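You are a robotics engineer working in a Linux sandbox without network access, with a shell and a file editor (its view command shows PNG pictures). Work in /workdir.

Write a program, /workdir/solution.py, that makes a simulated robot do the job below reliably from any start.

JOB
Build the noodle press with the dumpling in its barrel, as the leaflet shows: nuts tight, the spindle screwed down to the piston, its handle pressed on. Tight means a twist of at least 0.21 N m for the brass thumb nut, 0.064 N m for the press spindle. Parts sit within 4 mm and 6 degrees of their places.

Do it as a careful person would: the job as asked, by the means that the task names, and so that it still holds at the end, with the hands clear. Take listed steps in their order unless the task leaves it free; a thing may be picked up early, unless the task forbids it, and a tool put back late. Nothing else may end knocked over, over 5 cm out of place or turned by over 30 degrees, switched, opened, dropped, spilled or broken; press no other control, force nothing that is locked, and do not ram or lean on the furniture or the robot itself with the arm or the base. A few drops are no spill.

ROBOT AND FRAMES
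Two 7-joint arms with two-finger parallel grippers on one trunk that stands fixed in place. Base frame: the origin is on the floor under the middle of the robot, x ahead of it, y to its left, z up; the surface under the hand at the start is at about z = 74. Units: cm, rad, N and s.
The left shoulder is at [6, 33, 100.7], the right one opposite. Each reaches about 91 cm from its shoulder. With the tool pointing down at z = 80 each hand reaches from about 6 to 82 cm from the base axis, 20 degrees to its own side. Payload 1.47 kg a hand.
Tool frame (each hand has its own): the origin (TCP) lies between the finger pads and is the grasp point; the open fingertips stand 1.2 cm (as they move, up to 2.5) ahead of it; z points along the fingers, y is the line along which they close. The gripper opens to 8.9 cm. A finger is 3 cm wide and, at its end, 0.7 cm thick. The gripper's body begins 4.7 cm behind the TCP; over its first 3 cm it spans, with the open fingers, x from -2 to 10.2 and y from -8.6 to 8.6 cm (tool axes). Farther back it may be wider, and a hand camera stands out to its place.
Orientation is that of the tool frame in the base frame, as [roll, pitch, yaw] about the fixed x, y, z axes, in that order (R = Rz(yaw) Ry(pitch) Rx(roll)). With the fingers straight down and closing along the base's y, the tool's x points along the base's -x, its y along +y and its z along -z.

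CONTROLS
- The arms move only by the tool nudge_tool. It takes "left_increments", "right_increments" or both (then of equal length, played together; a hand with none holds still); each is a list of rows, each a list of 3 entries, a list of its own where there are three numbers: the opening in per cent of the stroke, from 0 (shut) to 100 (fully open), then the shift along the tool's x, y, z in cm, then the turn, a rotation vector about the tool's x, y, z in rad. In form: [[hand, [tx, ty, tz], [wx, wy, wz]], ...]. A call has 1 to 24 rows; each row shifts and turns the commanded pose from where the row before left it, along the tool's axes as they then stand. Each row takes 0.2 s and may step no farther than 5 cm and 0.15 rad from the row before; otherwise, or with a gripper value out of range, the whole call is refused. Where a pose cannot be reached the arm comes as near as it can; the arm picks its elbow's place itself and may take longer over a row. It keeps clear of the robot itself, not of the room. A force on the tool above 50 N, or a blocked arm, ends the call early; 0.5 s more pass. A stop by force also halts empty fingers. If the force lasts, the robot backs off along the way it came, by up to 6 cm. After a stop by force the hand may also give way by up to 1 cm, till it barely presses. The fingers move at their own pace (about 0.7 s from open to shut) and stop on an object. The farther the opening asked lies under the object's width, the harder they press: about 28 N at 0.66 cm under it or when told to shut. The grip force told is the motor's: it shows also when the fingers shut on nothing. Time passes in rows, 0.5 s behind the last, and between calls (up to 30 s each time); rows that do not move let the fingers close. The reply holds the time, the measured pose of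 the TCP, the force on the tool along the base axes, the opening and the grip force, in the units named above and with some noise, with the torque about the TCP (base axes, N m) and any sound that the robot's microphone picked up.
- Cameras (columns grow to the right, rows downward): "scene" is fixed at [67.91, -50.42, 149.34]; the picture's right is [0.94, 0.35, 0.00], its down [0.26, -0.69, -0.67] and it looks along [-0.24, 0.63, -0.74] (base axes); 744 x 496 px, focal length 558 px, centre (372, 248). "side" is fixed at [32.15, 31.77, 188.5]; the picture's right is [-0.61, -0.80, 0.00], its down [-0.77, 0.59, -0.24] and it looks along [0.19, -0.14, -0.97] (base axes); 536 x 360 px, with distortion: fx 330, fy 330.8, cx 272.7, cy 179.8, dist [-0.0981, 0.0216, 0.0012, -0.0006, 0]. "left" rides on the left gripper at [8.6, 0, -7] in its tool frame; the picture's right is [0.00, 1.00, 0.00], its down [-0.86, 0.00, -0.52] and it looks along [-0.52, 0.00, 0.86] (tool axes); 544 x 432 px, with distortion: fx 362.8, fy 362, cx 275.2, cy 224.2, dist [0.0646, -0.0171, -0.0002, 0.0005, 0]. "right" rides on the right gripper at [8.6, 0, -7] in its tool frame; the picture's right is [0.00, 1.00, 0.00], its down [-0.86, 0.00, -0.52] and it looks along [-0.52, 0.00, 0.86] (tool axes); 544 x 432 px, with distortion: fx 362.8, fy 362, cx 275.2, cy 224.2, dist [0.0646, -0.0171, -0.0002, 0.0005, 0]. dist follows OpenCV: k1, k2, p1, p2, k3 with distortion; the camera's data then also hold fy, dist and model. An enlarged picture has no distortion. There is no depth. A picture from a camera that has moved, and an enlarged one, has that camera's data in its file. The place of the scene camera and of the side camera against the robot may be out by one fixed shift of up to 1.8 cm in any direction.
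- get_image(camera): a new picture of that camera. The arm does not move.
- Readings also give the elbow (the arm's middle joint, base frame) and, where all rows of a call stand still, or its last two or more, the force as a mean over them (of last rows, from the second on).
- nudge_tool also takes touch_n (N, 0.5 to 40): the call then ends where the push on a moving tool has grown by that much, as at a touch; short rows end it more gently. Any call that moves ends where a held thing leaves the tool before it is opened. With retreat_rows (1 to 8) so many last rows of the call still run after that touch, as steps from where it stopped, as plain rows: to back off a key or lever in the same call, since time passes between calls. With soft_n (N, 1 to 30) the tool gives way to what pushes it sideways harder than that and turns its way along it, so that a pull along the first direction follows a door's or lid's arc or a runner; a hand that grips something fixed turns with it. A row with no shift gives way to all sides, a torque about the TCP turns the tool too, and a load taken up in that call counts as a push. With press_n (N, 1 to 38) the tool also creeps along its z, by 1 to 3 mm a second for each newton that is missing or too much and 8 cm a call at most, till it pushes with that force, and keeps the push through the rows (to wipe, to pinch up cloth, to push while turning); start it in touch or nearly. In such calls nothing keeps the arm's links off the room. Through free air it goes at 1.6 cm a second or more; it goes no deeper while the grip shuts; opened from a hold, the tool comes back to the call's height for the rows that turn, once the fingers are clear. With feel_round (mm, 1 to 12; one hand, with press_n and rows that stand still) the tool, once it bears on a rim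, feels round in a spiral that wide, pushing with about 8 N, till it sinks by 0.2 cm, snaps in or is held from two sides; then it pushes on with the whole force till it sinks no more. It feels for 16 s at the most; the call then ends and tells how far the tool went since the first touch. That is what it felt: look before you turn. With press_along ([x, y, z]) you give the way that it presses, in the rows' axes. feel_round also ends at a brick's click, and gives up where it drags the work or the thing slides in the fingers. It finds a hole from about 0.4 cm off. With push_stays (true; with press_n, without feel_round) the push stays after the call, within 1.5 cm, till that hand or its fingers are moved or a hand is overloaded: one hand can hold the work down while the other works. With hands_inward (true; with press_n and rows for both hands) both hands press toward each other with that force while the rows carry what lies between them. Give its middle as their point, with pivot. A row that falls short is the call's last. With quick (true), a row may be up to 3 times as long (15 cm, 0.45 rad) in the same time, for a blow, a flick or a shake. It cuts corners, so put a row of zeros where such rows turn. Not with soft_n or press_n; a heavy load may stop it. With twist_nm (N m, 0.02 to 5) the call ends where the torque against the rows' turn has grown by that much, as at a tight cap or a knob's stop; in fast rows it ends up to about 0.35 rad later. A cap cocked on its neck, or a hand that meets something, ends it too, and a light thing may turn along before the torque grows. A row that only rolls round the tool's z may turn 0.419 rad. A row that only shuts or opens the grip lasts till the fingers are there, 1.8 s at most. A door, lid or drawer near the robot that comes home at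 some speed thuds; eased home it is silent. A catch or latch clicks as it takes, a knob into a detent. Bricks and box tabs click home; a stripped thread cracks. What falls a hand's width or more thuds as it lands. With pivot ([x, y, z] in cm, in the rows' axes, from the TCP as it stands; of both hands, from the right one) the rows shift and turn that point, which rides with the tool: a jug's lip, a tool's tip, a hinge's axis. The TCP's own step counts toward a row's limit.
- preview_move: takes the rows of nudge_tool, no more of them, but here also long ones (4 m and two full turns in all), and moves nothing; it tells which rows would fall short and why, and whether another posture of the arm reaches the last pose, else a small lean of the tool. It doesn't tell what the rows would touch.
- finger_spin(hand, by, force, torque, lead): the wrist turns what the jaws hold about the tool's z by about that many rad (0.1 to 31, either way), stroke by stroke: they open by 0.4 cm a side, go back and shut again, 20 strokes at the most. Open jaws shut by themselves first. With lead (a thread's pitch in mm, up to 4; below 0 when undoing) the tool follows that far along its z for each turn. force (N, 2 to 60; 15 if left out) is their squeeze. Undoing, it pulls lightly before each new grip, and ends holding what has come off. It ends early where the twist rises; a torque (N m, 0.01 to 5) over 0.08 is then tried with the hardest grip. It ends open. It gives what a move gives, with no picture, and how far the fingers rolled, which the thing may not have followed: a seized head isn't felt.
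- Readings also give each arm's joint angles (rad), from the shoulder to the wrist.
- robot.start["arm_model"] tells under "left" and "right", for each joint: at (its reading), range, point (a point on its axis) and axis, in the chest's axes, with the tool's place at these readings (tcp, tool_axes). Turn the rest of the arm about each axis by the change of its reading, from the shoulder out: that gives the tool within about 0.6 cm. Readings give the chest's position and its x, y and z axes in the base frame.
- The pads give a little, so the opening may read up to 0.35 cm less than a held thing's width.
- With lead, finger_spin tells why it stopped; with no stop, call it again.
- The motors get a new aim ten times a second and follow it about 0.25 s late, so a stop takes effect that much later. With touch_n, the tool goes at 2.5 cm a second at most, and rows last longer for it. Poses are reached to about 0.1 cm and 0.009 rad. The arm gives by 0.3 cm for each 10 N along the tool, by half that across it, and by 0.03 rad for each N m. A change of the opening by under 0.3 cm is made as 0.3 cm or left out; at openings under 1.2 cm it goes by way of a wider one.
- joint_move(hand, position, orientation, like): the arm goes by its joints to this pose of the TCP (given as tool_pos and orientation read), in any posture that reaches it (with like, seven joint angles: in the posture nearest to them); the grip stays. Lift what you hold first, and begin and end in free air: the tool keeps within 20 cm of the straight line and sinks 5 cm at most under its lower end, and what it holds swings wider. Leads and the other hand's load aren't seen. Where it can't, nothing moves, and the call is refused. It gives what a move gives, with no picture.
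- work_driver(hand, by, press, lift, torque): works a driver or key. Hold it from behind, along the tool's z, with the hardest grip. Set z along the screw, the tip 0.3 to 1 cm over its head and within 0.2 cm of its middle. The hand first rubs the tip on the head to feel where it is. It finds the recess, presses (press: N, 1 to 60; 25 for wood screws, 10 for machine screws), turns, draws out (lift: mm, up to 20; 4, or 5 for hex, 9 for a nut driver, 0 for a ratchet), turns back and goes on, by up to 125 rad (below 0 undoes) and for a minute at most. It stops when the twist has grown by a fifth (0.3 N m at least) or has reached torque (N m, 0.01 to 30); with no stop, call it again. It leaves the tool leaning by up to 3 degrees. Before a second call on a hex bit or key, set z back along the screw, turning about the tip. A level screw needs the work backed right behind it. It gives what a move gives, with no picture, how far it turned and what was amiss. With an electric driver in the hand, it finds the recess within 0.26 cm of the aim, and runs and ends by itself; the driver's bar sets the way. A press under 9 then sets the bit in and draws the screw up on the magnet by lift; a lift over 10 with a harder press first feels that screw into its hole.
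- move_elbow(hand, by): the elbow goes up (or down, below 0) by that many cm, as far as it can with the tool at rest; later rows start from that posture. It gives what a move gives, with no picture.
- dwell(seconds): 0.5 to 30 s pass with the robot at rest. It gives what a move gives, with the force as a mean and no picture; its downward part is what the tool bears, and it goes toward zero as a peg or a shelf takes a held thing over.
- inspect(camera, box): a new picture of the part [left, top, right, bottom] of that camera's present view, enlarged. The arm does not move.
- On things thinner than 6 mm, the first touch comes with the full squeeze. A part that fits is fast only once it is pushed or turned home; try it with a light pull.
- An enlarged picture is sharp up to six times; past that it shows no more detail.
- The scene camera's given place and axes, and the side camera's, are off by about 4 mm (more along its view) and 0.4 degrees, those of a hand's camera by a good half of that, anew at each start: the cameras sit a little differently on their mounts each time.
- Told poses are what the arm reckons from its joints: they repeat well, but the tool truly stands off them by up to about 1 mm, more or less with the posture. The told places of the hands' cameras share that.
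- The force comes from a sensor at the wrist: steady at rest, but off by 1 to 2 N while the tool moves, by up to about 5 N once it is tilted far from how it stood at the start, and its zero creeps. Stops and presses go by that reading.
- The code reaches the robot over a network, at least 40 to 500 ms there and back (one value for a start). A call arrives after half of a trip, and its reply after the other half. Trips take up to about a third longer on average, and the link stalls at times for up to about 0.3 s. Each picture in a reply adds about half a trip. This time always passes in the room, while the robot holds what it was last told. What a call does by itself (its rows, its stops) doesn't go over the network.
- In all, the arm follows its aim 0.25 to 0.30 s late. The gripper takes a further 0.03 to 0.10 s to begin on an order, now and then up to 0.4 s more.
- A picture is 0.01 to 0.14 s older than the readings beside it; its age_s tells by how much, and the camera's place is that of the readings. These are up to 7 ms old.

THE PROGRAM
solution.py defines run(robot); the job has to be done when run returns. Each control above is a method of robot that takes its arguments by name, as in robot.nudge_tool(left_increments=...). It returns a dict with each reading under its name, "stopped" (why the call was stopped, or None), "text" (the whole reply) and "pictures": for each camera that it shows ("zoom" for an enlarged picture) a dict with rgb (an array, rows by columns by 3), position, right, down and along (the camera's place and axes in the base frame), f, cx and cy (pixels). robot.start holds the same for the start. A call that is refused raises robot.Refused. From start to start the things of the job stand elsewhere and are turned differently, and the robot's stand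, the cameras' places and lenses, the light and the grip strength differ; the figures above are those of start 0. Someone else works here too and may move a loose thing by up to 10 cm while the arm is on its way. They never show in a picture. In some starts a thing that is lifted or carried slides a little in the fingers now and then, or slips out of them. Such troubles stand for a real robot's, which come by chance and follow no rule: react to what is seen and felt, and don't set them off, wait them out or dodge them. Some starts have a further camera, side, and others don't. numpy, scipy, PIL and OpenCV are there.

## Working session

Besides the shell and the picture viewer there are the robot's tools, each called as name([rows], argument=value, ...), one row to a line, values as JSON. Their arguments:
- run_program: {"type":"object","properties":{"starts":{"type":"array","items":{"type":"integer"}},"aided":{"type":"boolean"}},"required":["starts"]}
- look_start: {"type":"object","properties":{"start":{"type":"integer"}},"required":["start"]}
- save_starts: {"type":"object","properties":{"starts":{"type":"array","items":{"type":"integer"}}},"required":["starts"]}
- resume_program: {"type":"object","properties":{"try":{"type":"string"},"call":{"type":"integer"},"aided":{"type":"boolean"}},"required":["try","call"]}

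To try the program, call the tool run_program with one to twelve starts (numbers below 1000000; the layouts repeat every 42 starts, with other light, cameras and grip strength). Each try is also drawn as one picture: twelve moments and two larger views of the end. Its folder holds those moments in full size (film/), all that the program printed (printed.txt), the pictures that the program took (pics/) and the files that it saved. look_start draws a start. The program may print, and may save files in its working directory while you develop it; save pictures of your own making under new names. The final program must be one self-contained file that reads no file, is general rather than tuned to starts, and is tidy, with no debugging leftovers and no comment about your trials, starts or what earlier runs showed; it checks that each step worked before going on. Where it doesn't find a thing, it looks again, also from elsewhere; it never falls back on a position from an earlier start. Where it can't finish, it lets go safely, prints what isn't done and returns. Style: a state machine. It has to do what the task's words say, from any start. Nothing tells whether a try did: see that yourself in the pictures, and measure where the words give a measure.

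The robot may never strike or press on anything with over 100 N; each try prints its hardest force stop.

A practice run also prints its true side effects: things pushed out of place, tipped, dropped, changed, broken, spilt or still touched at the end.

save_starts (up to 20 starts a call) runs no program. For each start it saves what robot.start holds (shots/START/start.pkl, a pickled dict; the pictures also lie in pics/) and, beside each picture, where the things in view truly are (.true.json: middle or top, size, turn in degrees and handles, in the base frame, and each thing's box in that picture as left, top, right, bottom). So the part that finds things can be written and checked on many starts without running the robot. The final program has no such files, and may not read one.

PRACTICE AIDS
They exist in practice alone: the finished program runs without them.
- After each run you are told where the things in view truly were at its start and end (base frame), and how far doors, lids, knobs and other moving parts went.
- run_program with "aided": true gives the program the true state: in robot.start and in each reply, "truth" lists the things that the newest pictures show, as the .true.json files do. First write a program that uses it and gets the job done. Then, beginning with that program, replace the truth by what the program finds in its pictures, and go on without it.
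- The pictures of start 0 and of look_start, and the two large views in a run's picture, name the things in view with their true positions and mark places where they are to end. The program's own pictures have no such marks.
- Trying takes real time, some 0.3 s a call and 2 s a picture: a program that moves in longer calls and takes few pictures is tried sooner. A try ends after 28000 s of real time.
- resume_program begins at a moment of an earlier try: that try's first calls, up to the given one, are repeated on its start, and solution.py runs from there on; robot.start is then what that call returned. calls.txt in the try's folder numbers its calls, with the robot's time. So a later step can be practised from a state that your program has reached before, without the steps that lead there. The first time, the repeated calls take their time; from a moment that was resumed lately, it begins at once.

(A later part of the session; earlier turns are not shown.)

View /tmp/o.png

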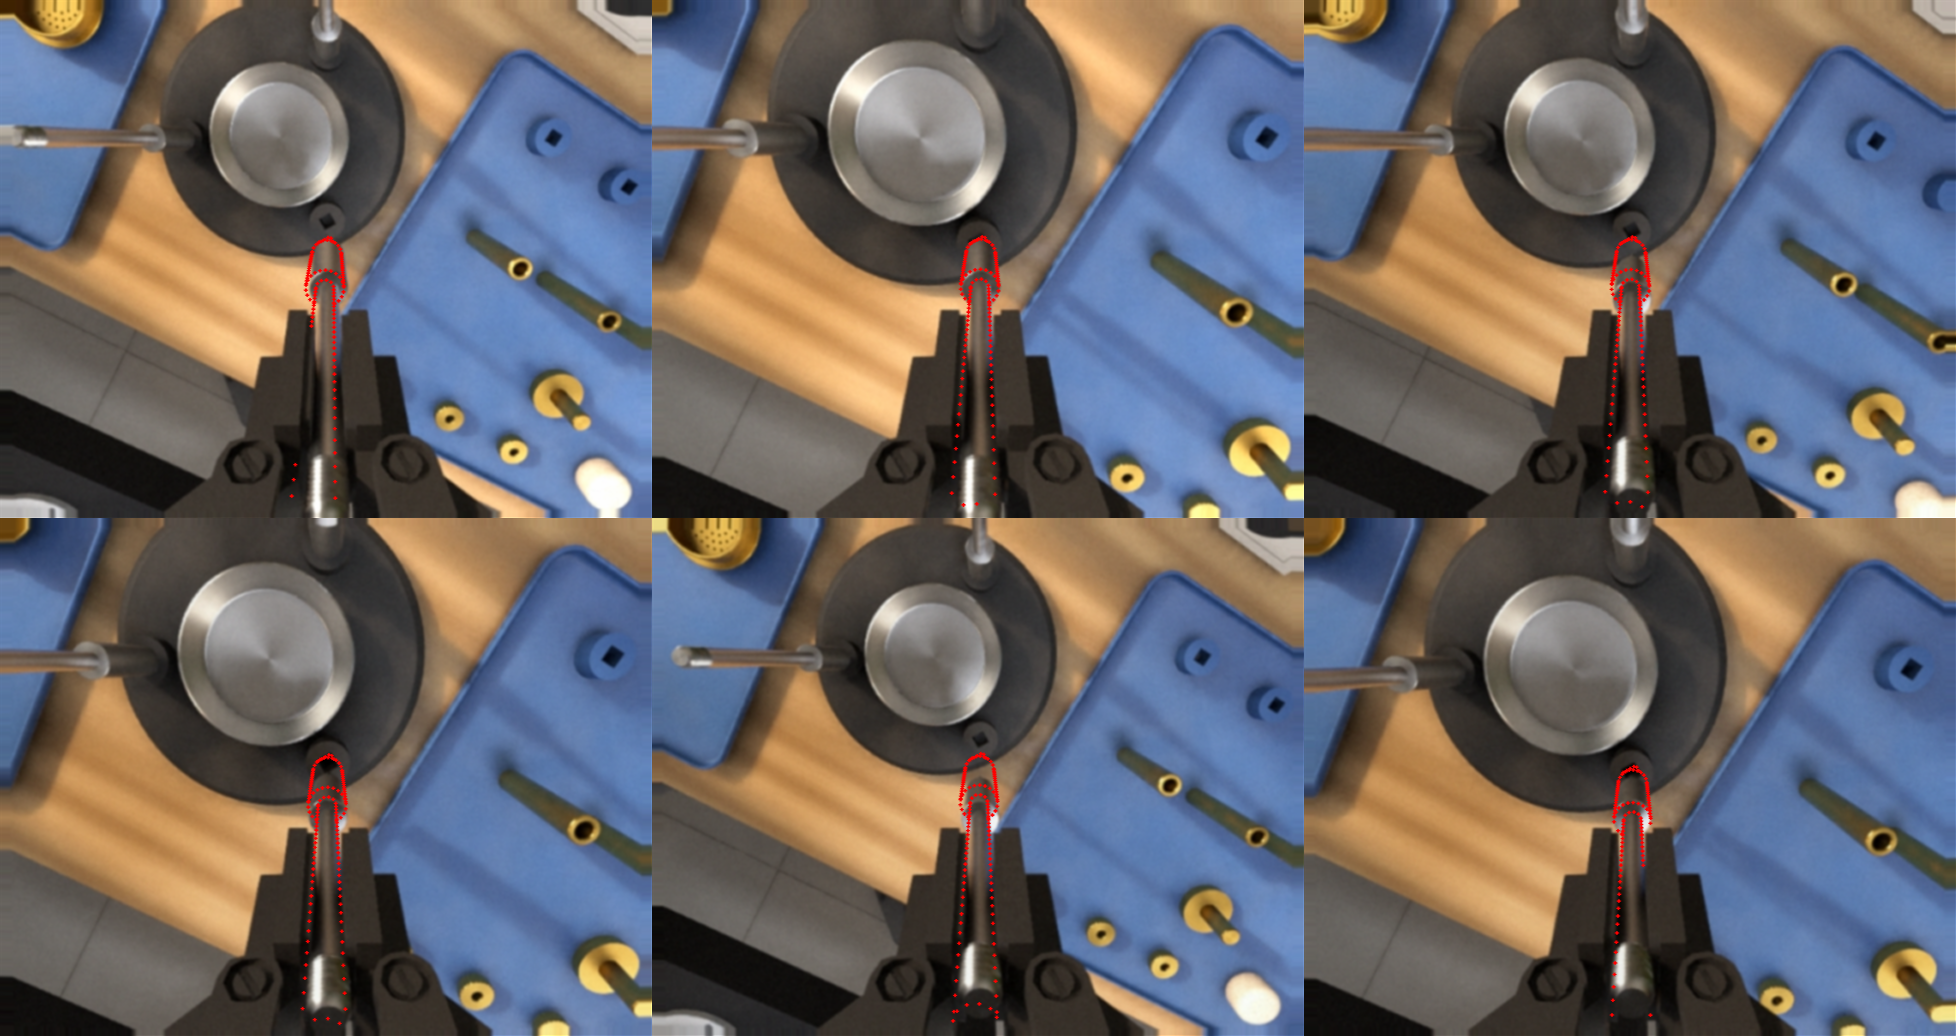

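```bash
cd /workdir && wc -l src/*.py && cat src/f_job.py
```

```text
  204 src/a_geometry.py
  143 src/b_parts.py
  431 src/c_vision.py
  176 src/d_arm.py
  296 src/e_plan.py
  615 src/f_job.py
 1865 total


# ----------------------------------------------------------------------------- the job

MOUNT_PLAY = np.array([0.3, 0.3, 0.3, 0.006, 0.006, 0.006])
PATIENCE = 7    # troubles with one part before the job is given up
NEAR = [Pose(), *(Pose(polar(0.16, k * math.pi / 3)) for k in (0, 3, 1, 4, 2, 5))]  # where a part is tried first
WIDE = [Pose(polar(0.32, k * math.pi / 5)) for k in range(10)]                      # and then
WIGGLE = [*np.linspace(0.03, 0.18, 6), *np.linspace(0.15, -0.18, 12), *[-0.14] * 4]  # turns that let a square peg in


class State(enum.Enum):
    SURVEY = enum.auto()        # find the trays and all parts
    CHOOSE = enum.auto()        # pick the next part, the hand and the grasp
    REACH = enum.auto()         # bring the hand up to the part
    GRASP = enum.auto()         # take it and lift it
    PUT_DOWN = enum.auto()      # stand it on a tray, to be taken anew
    ALIGN = enum.auto()         # carry it to the press and line it up
    SEAT = enum.auto()          # lower it into its place
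    RELEASE = enum.auto()       # let go and draw back
    CHECK = enum.auto()         # see that it sits where it should
    SCREW = enum.auto()         # turn it tight
    PRESS = enum.auto()         # press it on from above
    RECOVER = enum.auto()       # get clear after trouble
    SEARCH = enum.auto()        # find a part that is not where it was
    FIND_PRESS = enum.auto()    # find the press where it has been moved
    GAUGE = enum.auto()         # feel how far a long part has slid in the fingers
    FINISH = enum.auto()
    GIVE_UP = enum.auto()
    END = enum.auto()


class Job:
    """The state machine: each state is the method of its name, which returns the next state."""

    def __init__(self, robot):
        self.link = Link(robot)
        self.arms = [Arm(self.link, hand) for hand in ("right", "left")]
        self.arm = None         # the one at work; the other is parked
        self.scene = Scene()
        self.todo = [step for step in LEAFLET for _ in range(step.count)]
        self.part = self.plan = None
        self.origin = None      # where the held part was taken
        self.failed = []        # the plans that ran into trouble with this part, once for each trouble

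    @property
    def step(self):
        return self.todo[0]

    def run(self, state=State.SURVEY):
        while state is not State.END:
            try:
                state = self.enter(state)
            except Trouble as trouble:
                print(f"{self.step.kind if self.todo else 'at the end'}: {trouble}")
                self.failed.append(self.plan)
                if state in (State.FINISH, State.GIVE_UP):
                    state = State.END
                elif state is State.SURVEY or len(self.failed) > PATIENCE + 1:
                    state = State.GIVE_UP
                else:
                    state = State.RECOVER

    def enter(self, state):
        return getattr(self, state.name.lower())()

    # ------------------------------------------------------------------ moving and looking

    def park(self, arm):
        if norm(arm.pose.p - arm.parking.p) > 2:
            arm.move(*route(arm, arm.parking, self.scene))

    def travel(self, arm, goal, **options):
        """Moves a hand to goal round everything, with the other one out of the way."""
        if arm is not self.arm:
            if self.arm:
                self.park(self.arm)
            self.arm = arm
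        if abs(arm.reading("joint angles")[2]) > 0.9 and not arm.load and norm(goal.p - arm.pose.p) > 15:
            self.park(arm)
            arm.unwind()
        arm.move(*route(arm, goal, self.scene), **options)

    def look_from(self, arm, tool):
        """The views from a tool pose: one, or none if there is no such pose or no way to it."""
        with contextlib.suppress(NoWay):
            if tool:
                self.travel(arm, tool)
                return [arm.look()]
        return []

    def look_round(self, arm, target, stations):
        """Views of target from (turn, lean, distance) stations, or from this side of those out of reach."""
        views, points = [], self.scene.obstacles(arm.load)
        for turn, lean, distance in stations:
            tools = (arm.viewpoint(target, turn, lean, distance), arm.viewpoint(target, turn / 2, 40, distance))
            usable = (tool for tool in tools if arm.slack([tool])[0] > 0 and room(arm, points, tool) > SAFE)
            views += self.look_from(arm, next(usable, None))
        return views

    def see_press(self, views, step=0.2, count=5):
        """Corrects the press's pose as this hand sees it; tells whether it is where it was.

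        The dish has play in its seat, so it tells nothing and is only taken along.
        """
        scene = self.scene
        foot, before = scene.press[0], scene.press[0].pose
        seen = follow_sliding(views, [body for body in scene.press if body.kind != "dish"], step, count, scene.bodies)
        for dish in scene.built("dish"):
            dish.pose = foot.pose @ before.inverse() @ dish.pose
        return seen > LIKELY and norm(foot.pose.p - before.p) < 0.6

    # ------------------------------------------------------------------------------ survey

    def survey(self):
        views = {arm: [arm.last_view] for arm in self.arms}
        for arm in self.arms:
            arm.unwind()
        for arm, y in zip(self.arms + self.arms[1:], (-20, 20, 58)):
            views[arm] += self.look_round(arm, np.array([52, y, TRAY]), [(0, 22, 44)])
        rounds = [[(95, 0, 45), (-95, 0, 45), (0, 30, 40)], [(50, 15, 41), (-50, 15, 41), (140, 0, 45)]]
        for stations in rounds:
            trays = find_trays(sum(views.values(), []), (54, 18), (40, 76))
            for arm in self.arms if trays else ():
                tray = min(trays, key=lambda tray: abs(tray.pose.p[1] - 40 * arm.side))
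                views[arm] += self.look_round(arm, tray.pose(TRAY * UP), stations)
            self.take_stock(views)
            if not self.missing():
                return State.CHOOSE
        raise Trouble("not found: " + ", ".join(self.missing()))

    def surveyor(self, point):
        """The arm on whose side of the trays' middle a point lies; the left one has the foot, too."""
        return self.arms[int(point[1] > np.mean([tray.pose.p[1] for tray in self.scene.trays]) - 9)]

    def missing(self):
        found = [body.kind for body in self.scene.bodies]
        return [kind for kind, count in [("foot", 1)] + [(step.kind, step.count) for step in LEAFLET]
                if found.count(kind) < count]

    def take_stock(self, views):
        """Finds the trays and the parts in both hands' views, and corrects the cameras' poses by them."""
        scene, every = self.scene, sum(views.values(), [])
        scene.loose, scene.press, scene.holders = [], [], []
        for kinds, reach in ((("foot", "dish", "plate", "cup", "barrel", "dumpling", "piston", "yoke", "nut"), 0.7),
                             (("leg", "sleeve", "spindle", "handle"), 0.3)):
            scene.trays = find_trays(every, (54, 18), (40, 76))
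            if not scene.trays:
                return
            found = [each for kind in kinds for each in self.candidates(every, kind)]
            for score, body in sorted(found, key=first, reverse=True):
                if score > FAINT and body.kind in self.missing() and scene.is_free(body, 0.15):
                    (scene.press if body.kind == "foot" else scene.loose).append(body)
            for arm in self.arms:
                own = [Group([body], [0.5, 0.5, 0, 0, 0, 0.05 * bool(body.shape.period)])
                       for body in scene.bodies if self.surveyor(body.pose.p) is arm]
                arm.mount = fit(views[arm], own, reach, scene.bodies, MOUNT_PLAY)
        for body in scene.press:
            body.pose = upright(body.pose.p, wrap(body.pose.yaw, THIRD))
        scene.holders = [Body(STANDS[body.kind], upright([*body.pose.p[:2], TRAY]))
                         for body in scene.loose if body.kind in STANDS]

    def candidates(self, views, kind):
        """Places where the views show a part standing: the foot on the table, the others on the trays."""
        def floor(places):
            depth, tray = self.scene.depth(places), TRAY + 0.1 * (kind in IN_HOLDERS)
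            return np.where(depth < -5, TABLE, np.nan) if kind == "foot" else np.where(depth > 1, tray, np.nan)

        most = 2 if kind == "foot" else 4 + STEPS[kind].count
        found = search(views, kind, Pose(), (54, 18), (34, 70), floor, most, self.scene.bodies)
        for _, body in found if kind in IN_HOLDERS else ():
            body.pose = upright(body.pose.p, max(self.scene.trays, key=lambda tray: tray.depth(body.pose.p)).pose.yaw)
        return found

    # --------------------------------------------------------------------- fetching a part

    def choose(self):
        if not self.todo:
            return State.FINISH
        if self.part not in self.scene.loose:
            self.part = min((body for body in self.scene.loose if body.kind == self.step.kind),
                            key=lambda body: norm(body.pose.p - self.scene.press[0].pose.p))
        planner = plan_righting if self.part.is_toppled else plan_for
        self.plan = planner(self.arms, self.step, self.part, self.scene, list(filter(None, self.failed)))
        return State.REACH

    def reach(self):
        arm, part, scene = self.plan.arm, self.part, self.scene
        arm.grip(self.step.opening)
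        for height, step in ((3, 0.3), (0, 0.15)):
            self.travel(arm, self.plan.take.near(part.pose) + height * UP)
            seen = follow_sliding([arm.look()], [part], step, 4, scene.loose + scene.press)
            if seen <= (FAINT if part.kind in IN_HOLDERS or part.is_toppled else CLEAR):
                raise Trouble("it is not where it was")
        return State.GRASP

    def come_in(self, grasp):
        """Brings the open fingers round the part, feeling for anything in their way."""
        arm, near, goal = self.arm, grasp.near(self.part.pose), self.part.pose @ grasp.pose
        arm.follow([near, *arm.between(near, goal, 0.5)], touch_n=7)
        if norm(arm.pose.p - goal.p) > 0.3:
            raise Trouble("the fingers met something on their way in")

    def is_held(self):
        """Whether the part is between the fingers: by the feel, or by sight if it is too soft for that."""
        arm, step = self.arm, self.step
        if abs(arm.width - step.width) > 0.3 + 0.15 * step.width:
            return False
        return arm.reading("gripper_force") > 0.55 or step.kind == "dumpling" and is_pale([arm.look()], self.part)

    def check_hold(self):
        if not self.is_held():
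            raise Trouble("it is not in the fingers")

    def grasp(self):
        arm, self.origin = self.arm, self.part.pose
        self.come_in(self.plan.take)
        if self.step.squeeze:   # the fingers stop beside a soft part first, so as not to hit it at speed
            arm.grip(self.step.width + 0.25)
        arm.grip(self.step.squeeze)
        self.check_hold()
        arm.take(self.part)
        arm.hold.p[1] = self.plan.take.pose.inverse().p[1]
        arm.move(arm.pose + 3.5 * UP, step=0.8)
        self.check_hold()
        return State.PUT_DOWN if self.plan.spot else State.ALIGN

    def see_load(self):
        """Takes a view, and corrects the held part's pose by it: it may have slid down or along the pads."""
        self.check_hold()
        arm, view = self.arm, self.arm.look()
        if self.step.kind == "dumpling":    # squeezed, it no longer has its drawn shape
            return view
        along = polar(1, heading(arm.pose.R[:, 1]) + math.pi / 2)
        slides = [Pose(shift * along) for shift in np.arange(-1.6, 1.7, 0.2)]
        slides += [Pose(-shift * UP) for shift in np.arange(0.2, self.step.overlap, 0.15) if not self.step.probes]
        play = [0.2, 0.1, 0.1, 0.03, 0.02, 0.003] if self.step.kind == "dish" else [0.2, 0.05, 0.03, 0.003, 0.02, 0.003]
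        before = arm.load.pose.R
        track([view], [arm.load], arm.pose, play, slides, 0.2, 0.1, self.scene.press)
        if self.step.kind == "leg" and norm(rotvec(before.T @ arm.load.pose.R)) < 0.022:
            arm.load.pose = Pose(arm.load.pose.p, before)   # seen from above, so small a tilt is unsure
        arm.take(arm.load)
        return view

    def put_down(self):
        arm, part, spot = self.arm, self.part, self.plan.spot
        self.travel(arm, self.plan.tool(spot) + 4.5 * UP)
        self.see_load()
        arm.move(self.plan.tool(spot) + 3.1 * UP)
        arm.creep(-3.6 * UP, 5, 0.15)
        self.let_go()
        if not part.is_toppled:
            part.pose = upright(part.pose.p, part.pose.yaw)
        part.pose = part.pose + (spot(part.shape.skin)[:, 2].min() - part.skin[:, 2].min()) * UP
        self.failed.append(None)
        return State.CHOOSE if len(self.failed) <= PATIENCE else State.GIVE_UP

    def let_go(self):
        """Opens the fingers and draws them back along their axis."""
        arm = self.arm
        arm.load, arm.asked = None, self.step.opening
        arm.nudge([(STILL, STILL)] * 2 + [(-self.step.back / 4 * UP, STILL)] * 4)

    # ---------------------------------------------------------------------- building it in

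    def gap(self):
        """How far the part is above its place."""
        return self.part.pose.p[2] - self.scene.place(self.step).p[2]

    def hover(self, height, aside=Pose()):
        """The tool pose that holds the part that far above where it meets its guide."""
        return self.plan.tool(self.scene.place(self.step) @ aside) + (self.step.entry + height) * UP

    def lower(self, gap, touch, pace):
        """Lowers the held part to that gap, or until it meets that force."""
        if self.gap() > gap:
            self.arm.creep((gap - self.gap()) * UP, touch, pace)
        self.check_hold()

    def see_place(self, view):
        """Corrects the poses of the press and of the part's guides; tells whether the press is there."""
        if not self.see_press([view]):
            return False
        guides, frame = self.scene.guides(self.step), upright(self.scene.press[0].pose.p)
        if guides[0].kind != "foot":
            fit([view], [Group(guides, [0.05, 0.05, 0, 0, 0, 0.002], frame)], 0.25, self.scene.bodies)
        return True

    def align(self):
        arm, scene, hover = self.arm, self.scene, self.hover(3.5 + self.step.sag)
        shifts = sorted(itertools.product((0, -3), (0, 3, -3, 6, -6), (0, 3)), key=norm)
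        tools = [hover + (hover.R @ [x, y, 0] * [1, 1, 0] + z * UP) for x, y, z in shifts]
        self.travel(arm, lookout(arm, tools, scene.aims(self.step), scene) or hover)
        if not self.see_place(self.see_load()):
            return State.FIND_PRESS
< truncated lines 304-323 >
... and not self.has_entered():
                    arm.press_down(2.5, [arm.swung(angle) for angle in WIGGLE])
            self.check_hold()
            if self.has_entered():
                return True
        return False

    def seat(self):
        step, asides = self.step, NEAR + WIDE
        if step.kind in ("plate", "yoke"):
            asides = NEAR + [upright(yaw=-0.02), upright(yaw=0.02)] + WIDE
        elif step.kind == "leg" and self.failed.count(self.plan) % 2:   # its square peg may be turned
            asides = [aside @ upright(yaw=turn) for turn in (0, 0.31, -0.31, 0.63, -0.63) for aside in NEAR]
        self.link.heard.clear()
        if not self.feel_way(asides):
            raise Trouble("it does not go in")
        for _ in range(3):
            if self.gap() > 1:
                self.lower(0.7, 10, 0.5)
        for depth, push in [(0.6 + push / 30, push) for push in step.pushes] or [(0, 4)]:
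            self.lower(-depth, push, 0.1)
            if self.gap() < 0.25:
                break
        if not -0.45 < self.gap() < min(max(step.entry - 0.9, 0.45), 3.7):
            raise Trouble("it does not come to rest in its place")
        if step.kind == "leg":
            self.free_peg()
        return State.RELEASE

    def free_peg(self):
        """Turns a leg's square peg to one end of its play and back to the middle, where it does not bind."""
        self.arm.follow([self.arm.swung(angle) + -0.2 * UP for angle in (0, 0.1, 0.1, 0.043, 0.043, 0.043)])

    def release(self):
        scene, part = self.scene, self.part
        self.let_go()
        part.pose = scene.place(self.step)
        if part.kind == "dumpling":
            part.pose.p[2] = scene.built("barrel")[0].pose.p[2]
        scene.loose.remove(part)
        scene.press.append(part)
        return State.CHECK

    def inspect_press(self, aims):
        """Views of the press from where the hand sees the most of some points."""
        arm, stations = self.arm, itertools.product((24, 32), (0, 15, 30, -15), (0, 40, -40, 80, -80, 120, -120))
        tools = [arm.viewpoint(aims.mean(0), turn, lean, distance) for distance, lean, turn in stations]
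        tools.sort(key=lambda tool: norm(tool.p - arm.pose.p) + 10 * abs(arm.turn(tool) - arm.turn(arm.pose)))
        return self.look_from(arm, lookout(arm, tools, aims, self.scene)) or [arm.look()]

    def is_snapped(self):
        return self.part.kind == "handle" and "snap" in self.link.heard

    def is_in_place(self, body, views):
        """Whether the views show a part upright in its place; a leg that they miss gets a second look."""
        found, others = Body(body.kind, body.pose), [other for other in self.scene.bodies if other is not body]
        if body.kind == "leg":
            seen = follow_leaning(views, found, others) or follow_leaning(
                self.look_round(self.arm, body.middle, [(50, 0, 38), (-50, 0, 38)]), found, others)
            return seen > 0 and found.pose.tilt < 0.04
        fit(views, [Group([found], [0.3, 0.3, 0.3, 0.04, 0.04, 0])], 0.5, others)
        if max(likeness([view], [found], others) or 0 for view in views) < LIKELY:
            return False
        if body.kind == "dumpling":
            return is_pale(views[1:], found, in_brass=True)
        off = found.middle - body.middle
        return self.is_snapped() or (norm(off[:2]) < 0.39 and abs(off[2]) < 0.55 and found.pose.tilt < 0.09)

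    def check(self):
        part, scene, legs = self.part, self.scene, self.scene.built("leg")
        crown = part.skin[part.shape.skin[:, 2] > part.shape.height - 0.1] + 0.1 * UP
        views = [self.arm.look(), *self.inspect_press(np.r_[crown, *[[leg.top + UP] * 4 for leg in legs]])]
        if not self.see_press(views):
            return State.FIND_PRESS
        for body in legs[::-1] if part.kind == "leg" else [part]:
            if not self.is_in_place(body, views):
                self.part = body
                scene.press.remove(body)
                scene.loose.append(body)
                raise Trouble("it is not in its place")
        if self.step.thread:
            return State.SCREW
        return State.PRESS if part.kind == "handle" and not self.is_snapped() else self.done()

    def done(self):
        self.todo.pop(0)
        self.failed = []
        return State.CHOOSE

    # ------------------------------------------------------------------------ making it fast

    def screw(self):
        part, step, thread = self.part, self.step, self.step.thread
        arm, run = plan_strokes(self.arms, step, part.pose, self.scene.obstacles(part))
        arm.grip(step.opening)
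        self.travel(arm, run[0].near(part.pose))
        if not self.see_press([arm.look()]):
            return State.FIND_PRESS
        self.come_in(run[0])
        home = self.scene.press[0].pose.p[2] + thread.home
        turned, stopped, tight = 0.0, False, False
        while not tight:
            if turned > 70:
                raise Trouble("it does not get tight")
            idle = arm.reading("ft_torque")[2]
            arm.grip(0)
            self.check_hold()
            before = arm.turn(arm.pose)
            if stopped:
                stopped, tight = False, self.withstands(idle + thread.tight + 0.07)
            else:
                stopped = self.stroke(run, part.pose.p[2] - home < 1.2 * thread.pitch)
            angle = before - arm.turn(arm.pose)
            turned += angle
            part.pose.p[2] = max(home, part.pose.p[2] - angle * thread.pitch / (2 * math.pi))
            if not tight:
                arm.grip(step.opening)
                self.swing_back(run)
        if part.pose.p[2] - home > 0.4 * (step.seat - thread.home):
            raise Trouble("it jams before it is down")
        self.let_go()
        part.pose.p[2] = home
        return self.done()

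    def stroke(self, run, slowly):
        """Turns the held part clockwise as far as the wrist goes; tells whether the twist stopped it."""
        arm, thread, span = self.arm, self.step.thread, rad(15) * (len(run) - 1)
        sink, twist = -(0.1 + span * thread.pitch / (4 * math.pi)) * UP, thread.tight + 0.13
        if run[0].lean:
            poses = [self.part.pose @ grasp.pose + sink for grasp in run]
            return arm.follow([pose for a, b in zip([arm.pose, *poses], poses) for pose in arm.between(a, b)],
                              twist_nm=twist)
        count = math.ceil(span / (0.13 if slowly else 0.3))
        arm.nudge([(sink @ arm.pose.R, STILL)])
        return arm.nudge([(STILL, span / count * UP)] * count, twist_nm=twist)

    def withstands(self, twist):
        """Turns the held part on by small steps; tells whether the twist, read at rest, gets that high."""
        arm, axis = self.arm, upright(self.part.pose.p)
        step = arm.pose.inverse() @ axis @ upright(yaw=-0.1) @ axis.inverse() @ arm.pose
        for _ in range(9):
            arm.nudge([(step.p, rotvec(step.R))])
            if arm.reading("ft_torque")[2] >= twist:
                return True
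        return False

    def swing_back(self, run):
        """Brings the open fingers back to the start of a stroke."""
        arm, poses = self.arm, [self.part.pose @ grasp.pose for grasp in reversed(run)]
        if run[0].lean:
            arm.move(*[pose for pose in poses[:-1] if arm.turn(pose) > arm.turn(arm.pose)], poses[-1])
        else:
            angle = arm.turn(poses[-1]) - arm.turn(arm.pose)
            count = max(1, math.ceil(angle / 0.4))
            arm.nudge([(STILL, -angle / count * UP)] * count)
            arm.follow([poses[-1]])

    def press(self):
        """Presses on the handle's hub with the shut fingers until it snaps on."""
        arm, tools = self.arm, [self.part.pose @ grasp.pose for grasp in grasps(self.step, (0, 10, -10, 20, -20))]
        tools = [Pose(self.part.top + 1.5 * UP - fingertip(0) * tool.R[:, 2], tool.R) for tool in tools]
        arm.grip(0)
        self.travel(arm, next((tool for tool, slack in zip(tools, arm.slack(tools)) if slack > 0), tools[0]))
        if arm.creep(-2.3 * UP, 6, 0.1):
            for force in (22, 30, 38):
                if not self.is_snapped():
                    arm.press_down(force, [arm.pose] * 12)
        arm.move(arm.pose + 4 * UP)
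        arm.grip(self.step.opening)
        if not self.is_snapped():
            raise Trouble("it does not snap on")
        return State.CHECK

    # ----------------------------------------------------------------------------- trouble

    def recover(self):
        arm, part, step, scene = self.arm, self.part, self.step, self.scene
        over = arm.load and norm((part.pose.p - scene.place(step).p)[:2]) < 1.5
        if arm.load and self.is_held():
            if over and self.gap() < step.entry + 3:
                arm.move(arm.pose + (step.entry + 3.5 - self.gap()) * UP, step=0.8)
            if len(self.failed) > PATIENCE:
                return State.GIVE_UP
            if not step.probes and self.failed.count(self.plan) > 1:
                self.plan = Plan(arm, self.plan.take, self.plan.take, self.origin)
            return State.PUT_DOWN if self.plan.spot else State.GAUGE if step.probes and over else State.ALIGN
        if over:
            return State.RELEASE
        if arm.load:
            arm.load, part.pose = None, upright([*part.pose.p[:2], TRAY], part.pose.yaw)
        if clearance(scene.obstacles(), arm.pose, arm.width) < SAFE:
            self.let_go()
        if len(self.failed) > PATIENCE:
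            return State.GIVE_UP
        return State.CHECK if part in scene.press else State.SEARCH

    def search(self):
        """Looks closely at one hint after another, until the lost part shows clearly."""
        best = (LIKELY, None)
        for spot in self.hints():
            best = max([best, *self.sightings(self.look_closely(spot), spot, 3)], key=first)
            if best[0] > CLEAR:
                break
        if not best[1]:
            raise Trouble("it is nowhere to be seen")
        self.part.pose = best[1].pose
        return State.CHOOSE

    def searcher(self, spot):
        """The arm that is nearest to a spot, with its fingers out of the picture."""
        arm = min(self.arms, key=lambda arm: norm(spot - arm.shoulder))
        arm.grip(STROKE)
        return arm

    def hints(self):
        """Spots where the lost part may be: round where it was last, then round the trays and the press."""
        part, scene, tried = self.part, self.scene, []
        for pose, span in [(part.pose, 16), *((each.pose, 26) for each in scene.trays + scene.press[:1])]:
            centre = np.array([*pose.p[:2], TRAY])
            views = self.look_round(self.searcher(centre), centre, [(70, 10, 42), (-70, 10, 42), (0, 30, 40)])
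            found = sorted(self.sightings(views, centre, span), key=first, reverse=True)
            spots = [body.middle for score, body in found if score > FAINT]
            if part.kind == "nut":
                spots[:0] = brassy_spots(views, centre, span, [body for body in scene.bodies if body is not part])
            fresh = (spot for spot in spots if all(norm(spot - other) > 2.5 for other in tried))
            for spot in itertools.islice(fresh, 3):
                tried.append(spot)
                yield spot

    def look_closely(self, spot):
        """Views of a spot from two sides, from as near as the part's size and the things round it allow."""
        arm, shape, views = self.searcher(spot), self.part.shape, []
        near, aims = 15 + max(2 * shape.radius, shape.height), spot + [polar(1, angle, 0.5) for angle in range(6)]
        for side in (1, -1):
            stations = itertools.product((0, 6, 14), (0, 15, 30, -15), (50, 20, 90, 130))
            tools = [arm.viewpoint(spot, side * turn, lean, near + more) for more, lean, turn in stations]
            views += self.look_from(arm, lookout(arm, tools, aims, self.scene))
        return views

    def sightings(self, views, centre, span):
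        """Where the lost part may be round centre, standing, lying, propped up or stuck: (likeness, body)."""
        part, scene, found = self.part, self.scene, []
        scene.loose.remove(part)
        for rest in (upright(yaw=part.pose.yaw), *(part.shape.resting(rad(tilt)) for tilt in self.step.falls)):
            for flat, body in search(views, part.kind, rest, centre, (span, span), scene.floor, 5, scene.bodies):
                askew = Body(part.kind, body.pose)
                propped = follow_leaning(views, askew, scene.bodies) and follow_leaning(views, askew, scene.bodies)
                doubt = 0.05 * body.is_toppled + (propped > flat) * np.clip(scene.sunk(askew) - 0.1, 0, 0.2)
                score, body = max((flat, body), (propped - 0.05, askew), key=first)
                if scene.is_free(body, -0.5 if score > 0.6 else -0.1):
                    found.append((score - doubt, body))
        stuck = Body(part.kind, part.pose)
        if (score := follow_leaning(views, stuck, scene.bodies)) > CLEAR:
            found.append((score, stuck))
        scene.loose.append(part)
        return found

    def find_press(self):
        scene = self.scene
        views = self.look_round(self.arm, scene.press[0].pose.p, [(0, 20, 48), (60, 10, 48), (-60, 10, 48)])
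        for step, count in ((0.8, 15), (0.4, 3)):
            self.see_press(views, step, count)
        raise Trouble("the press has been moved" if self.see_press(views) else "the press is nowhere to be seen")

    def gauge(self):
        arm, step, place = self.arm, self.step, self.scene.place(self.step)
        arm.hold = self.plan.take.pose.inverse()
        points, spots = self.scene.obstacles(arm.load), [place @ Pose(probe) for probe in step.probes]
        spot = max(spots, key=lambda spot: clearance(points, self.plan.tool(spot), arm.width))
        self.travel(arm, self.plan.tool(spot) + (step.entry + 3.5) * UP)
        if not arm.creep(-(step.entry + 4) * UP, 5, 0.12):
            raise Trouble("its lower end meets nothing")
        self.check_hold()
        arm.load.pose = arm.load.pose + (spot.p[2] - arm.load.pose.p[2]) * UP
        arm.take(arm.load)
        arm.move(arm.pose + (step.entry + 3.5) * UP)
        return State.ALIGN

    # ----------------------------------------------------------------------------- the end

    def finish(self):
        print("The noodle press is built.")
        for arm in self.arms:
            self.park(arm)
        return State.END

    def give_up(self):
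        print("Not done:", ", ".join(step.kind for step in self.todo))
        arm = self.arm
        if arm and arm.load:
            with contextlib.suppress(Trouble):
                self.travel(arm, self.origin @ arm.hold.inverse() + 4.5 * UP)
            arm.creep((TABLE - 0.5 - arm.load.pose.p[2]) * UP, 5, 0.2)
            self.let_go()
        for arm in self.arms:
            self.park(arm)
        return State.END


def run(robot):
    Job(robot).run()
```

```bash
cd /workdir && sed -n 296,330p src/f_job.py; cat src/d_arm.py
```

```text
        self.travel(arm, self.hover(0.9), step=0.4, touch_n=7)
        view = self.see_load()
        if visible(scene.aims(self.step), view, scene.bodies).mean() > 0.2 and not self.see_place(view):
            raise Trouble("the press does not show")
        return State.SEAT

    def has_entered(self):
        return self.gap() < self.step.entry - min(self.step.entry, 0.9) / 2

    def feel_way(self, asides):
        """Tries the held part at poses beside its place until it goes in; tells whether it did."""
        arm, points = self.arm, self.scene.obstacles(self.part)
        for aside in asides:
            over = self.hover(1.1, aside)
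            lifted = arm.pose + (over.p[2] - arm.pose.p[2]) * UP
            if abs(aside.yaw) > 0.1 and (clearance(points, over, arm.width) < 0.5 or arm.slack([over])[0] < -0.15):
                continue
            if not arm.follow([lifted, *arm.between(lifted, over), self.hover(0.5, aside)], touch_n=7):
                self.lower(max(self.step.entry - 0.9, 0) - 0.1, 5, 0.1)
                if self.step.kind == "leg" and not self.has_entered():
                    arm.press_down(2.5, [arm.swung(angle) for angle in WIGGLE])
            self.check_hold()
            if self.has_entered():
                return True
        return False

    def seat(self):
        step, asides = self.step, NEAR + WIDE
        if step.kind in ("plate", "yoke"):
            asides = NEAR + [upright(yaw=-0.02), upright(yaw=0.02)] + WIDE
        elif step.kind == "leg" and self.failed.count(self.plan) % 2:   # its square peg may be turned
            asides = [aside @ upright(yaw=turn) for turn in (0, 0.31, -0.31, 0.63, -0.63) for aside in NEAR]
        self.link.heard.clear()
        if not self.feel_way(asides):
            raise Trouble("it does not go in")


# -------------------------------------------------------------------------------- arms

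STROKE = 8.89   # the fingers' widest opening
STILL = [0.0, 0.0, 0.0]


class Trouble(Exception):
    """Something did not go as planned."""


class NoWay(Trouble):
    """A hand cannot get to a pose without coming too near to something."""


class Link:
    """The robot, its latest readings and the sounds that it has heard."""

    def __init__(self, robot):
        self.robot, self.reply, self.heard = robot, robot.start, set()

    def call(self, control, **arguments):
        try:
            reply = getattr(self.robot, control)(**arguments)
        except self.robot.Refused as refusal:
            raise Trouble(f"{control} was refused: {refusal}") from refusal
        for sounds in re.findall(r"heard: (.*)", reply["text"]):
            self.heard.update(re.findall(r"\w+", sounds))
        self.reply = {**self.reply, "stopped": None, **reply}
        return self.reply


class Arm:
    """One arm with its hand, its camera and the part that it holds."""

    def __init__(self, link, hand):
        self.link, self.hand, self.side = link, hand, 1 if hand == "left" else -1
        start = link.robot.start
        chest, model = Pose(start["chest position"], np.array(start["chest axes"]).T), start["arm_model"][hand]
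        self.zero, self.pivots = np.array(model["at"]), chest(model["point"])
        self.axes = np.array(model["axis"]) @ chest.R.T / norm(model["axis"], axis=1, keepdims=True)
        self.tool = chest @ Pose(model["tcp"], np.array(model["tool_axes"]).T)
        self.shoulder = self.pivots[0]
        self.parking = Pose([*(self.shoulder + polar(46, self.side * 0.6))[:2], 110], tool_axes(self.side * 0.6))
        self.mount = np.zeros(6)    # the correction of the camera's pose
        self.asked = STROKE
        self.load = None            # the held Body
        self.hold = None            # and its pose in the tool frame
        self.last_view = self.view()

    def reading(self, name):
        return self.link.reply[f"{self.hand}_{name}"]

    @property
    def pose(self):
        return Pose(self.reading("tool_pos"), Rotation.from_euler("xyz", self.reading("orientation")).as_matrix())

    @property
    def width(self):
        return self.reading("width")

    def azimuth(self, point):
        return heading(point - self.shoulder)

    def turn(self, pose):
        """The side that the camera is on, from straight away from the shoulder."""
        return wrap(Pose(R=pose.R * [1, -1, -1]).yaw - self.azimuth(pose.p))

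    def joints(self, poses):
        """Joint angles with the elbow up for tool poses; not a number where there are none."""
        p, R = np.array([pose.p for pose in poses]), np.array([pose.R for pose in poses])
        q = np.array([[-self.side * self.azimuth(pose.p), 0.2, 0, 1.8, 0, 1.2, self.side * self.turn(pose)]
                      for pose in poses])
        for _ in range(16):
            turned, shift, lines = np.tile(np.eye(3), (len(q), 1, 1)), np.zeros((len(q), 3)), []
            for pivot, axis, angles in zip(self.pivots, self.axes, (q - self.zero).T):
                pivot, axis = turned @ pivot + shift, turned @ axis
                spin = rot(axis * angles[:, None])
                turned, shift = spin @ turned, np.einsum("nij,nj->ni", spin, shift - pivot) + pivot
                lines.append((pivot, axis))
            reached = turned @ self.tool.p + shift
            error = np.c_[(p - reached) / 30, rotvec(R @ (turned @ self.tool.R).transpose(0, 2, 1))]
            solved = norm(error, axis=1) < 0.004
            if solved.all():
                break
            rates = np.stack([np.c_[np.cross(axis, reached - pivot) / 30, axis] for pivot, axis in lines], 1)
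            rates[:, 2] = 0
            change = np.linalg.solve(rates @ rates.transpose(0, 2, 1) + 3e-4 * np.eye(7), rates @ error[..., None])
            q += change[..., 0] / np.maximum(1, np.abs(change).max(1) / 0.4)
        return np.where(solved[:, None], q, np.nan)

    def slack(self, poses):
        """How far the joints stay from awkward angles at tool poses; below zero where they do not."""
        q = self.joints(poses).T
        return np.nan_to_num(np.min([q[3] - 0.62, 1.5 - np.abs(q[4]), q[5] - 0.2, 2.75 - np.abs(q[6])], 0), nan=-1)

    def between(self, a, b, step=4.0):
        """Poses from a to b, a row apart, turning the way round that the wrist can."""
        yaw = self.turn(b) - self.turn(a) + wrap(self.azimuth(b.p) - self.azimuth(a.p))
        rest = rotvec(a.R.T @ rot(-yaw * UP) @ b.R)
        count = max(1, math.ceil(max(norm(b.p - a.p) / step, (abs(yaw) + norm(rest)) / 0.14)))
        return [Pose(a.p + t * (b.p - a.p), rot(t * yaw * UP) @ a.R @ rot(t * rest))
                for t in np.arange(1, count + 1) / count]

    def call(self, control, **arguments):
        """Works a control, keeps track of the load, and tells whether the call was cut short."""
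        reply = self.link.call(control, **arguments)
        if self.load:
            self.load.pose = self.pose @ self.hold
        return bool(reply["stopped"])

    def nudge(self, steps, **options):
        """Plays (shift, turn) steps; tells whether they were cut short."""
        rows = [[100 * self.asked / STROKE, list(map(float, shift)), list(map(float, turn))] for shift, turn in steps]
        return any(self.call("nudge_tool", **{f"{self.hand}_increments": rows[k:k + 24]}, **options)
                   for k in range(0, len(rows), 24))

    def follow(self, poses, **options):
        steps = [a.inverse() @ b for a, b in zip([self.pose, *poses], poses)]
        return self.nudge([(step.p, rotvec(step.R)) for step in steps], **options)

    def move(self, *goals, step=4.0, **options):
        """Goes through the goals in straight lines, and makes sure that it got there."""
        stops = [self.pose, *goals]
        stopped = self.follow([pose for a, b in zip(stops, goals) for pose in self.between(a, b, step)], **options)
        for _ in range(2):
            miss = self.pose.inverse() @ goals[-1]
            if norm(miss.p) < 0.25 and norm(rotvec(miss.R)) < 0.02:
                return
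            if stopped or norm(miss.p) > 4:
                break
            stopped = self.follow(self.between(self.pose, goals[-1], 1.0))
        if stopped or norm(miss.p) > 1:
            raise Trouble(f"the {self.hand} hand fell short: {self.link.reply['stopped']}")

    def creep(self, shift, touch, step):
        """Shifts the hand until it meets a force; tells whether it did."""
        return self.follow(self.between(self.pose, self.pose + shift, step), touch_n=touch)

    def press_down(self, force, poses):
        """Keeps pushing downward with a force while it goes through some poses."""
        self.follow(poses, press_n=force, press_along=(-UP @ self.pose.R).tolist())

    def swung(self, angle):
        """The tool pose that turns the load by an angle where it stands."""
        axis = upright(self.load.pose.p)
        return axis @ upright(yaw=angle) @ axis.inverse() @ self.pose

    def grip(self, width):
        self.asked = min(max(float(width), 0.0), STROKE)
        self.nudge([(STILL, STILL)])

    def take(self, body):
        self.load, self.hold = body, self.pose.inverse() @ body.pose

    def unwind(self):
        """Goes to the parking place by the joints, which brings the elbow up."""
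        self.move(self.pose + max(0, self.parking.p[2] - self.pose.p[2]) * UP)
        self.call("joint_move", hand=self.hand, position=self.parking.p.tolist(),
                  orientation=Rotation.from_matrix(self.parking.R).as_euler("xyz").tolist(),
                  like=self.joints([self.parking])[0].tolist())

    def view(self):
        """The view in the latest reply."""
        return View(self.link.reply["pictures"][self.hand], self.pose, self.width, self.mount)

    def look(self):
        self.call("get_image", camera=self.hand)
        self.last_view = self.view()
        return self.last_view

    def viewpoint(self, target, turn, lean, distance):
        """The tool pose from which the camera looks at target."""
        R = tool_axes(self.azimuth(target) + rad(turn), rad(lean))
        return Pose(target - R @ (CAMERA + distance * SIGHT), R)
```

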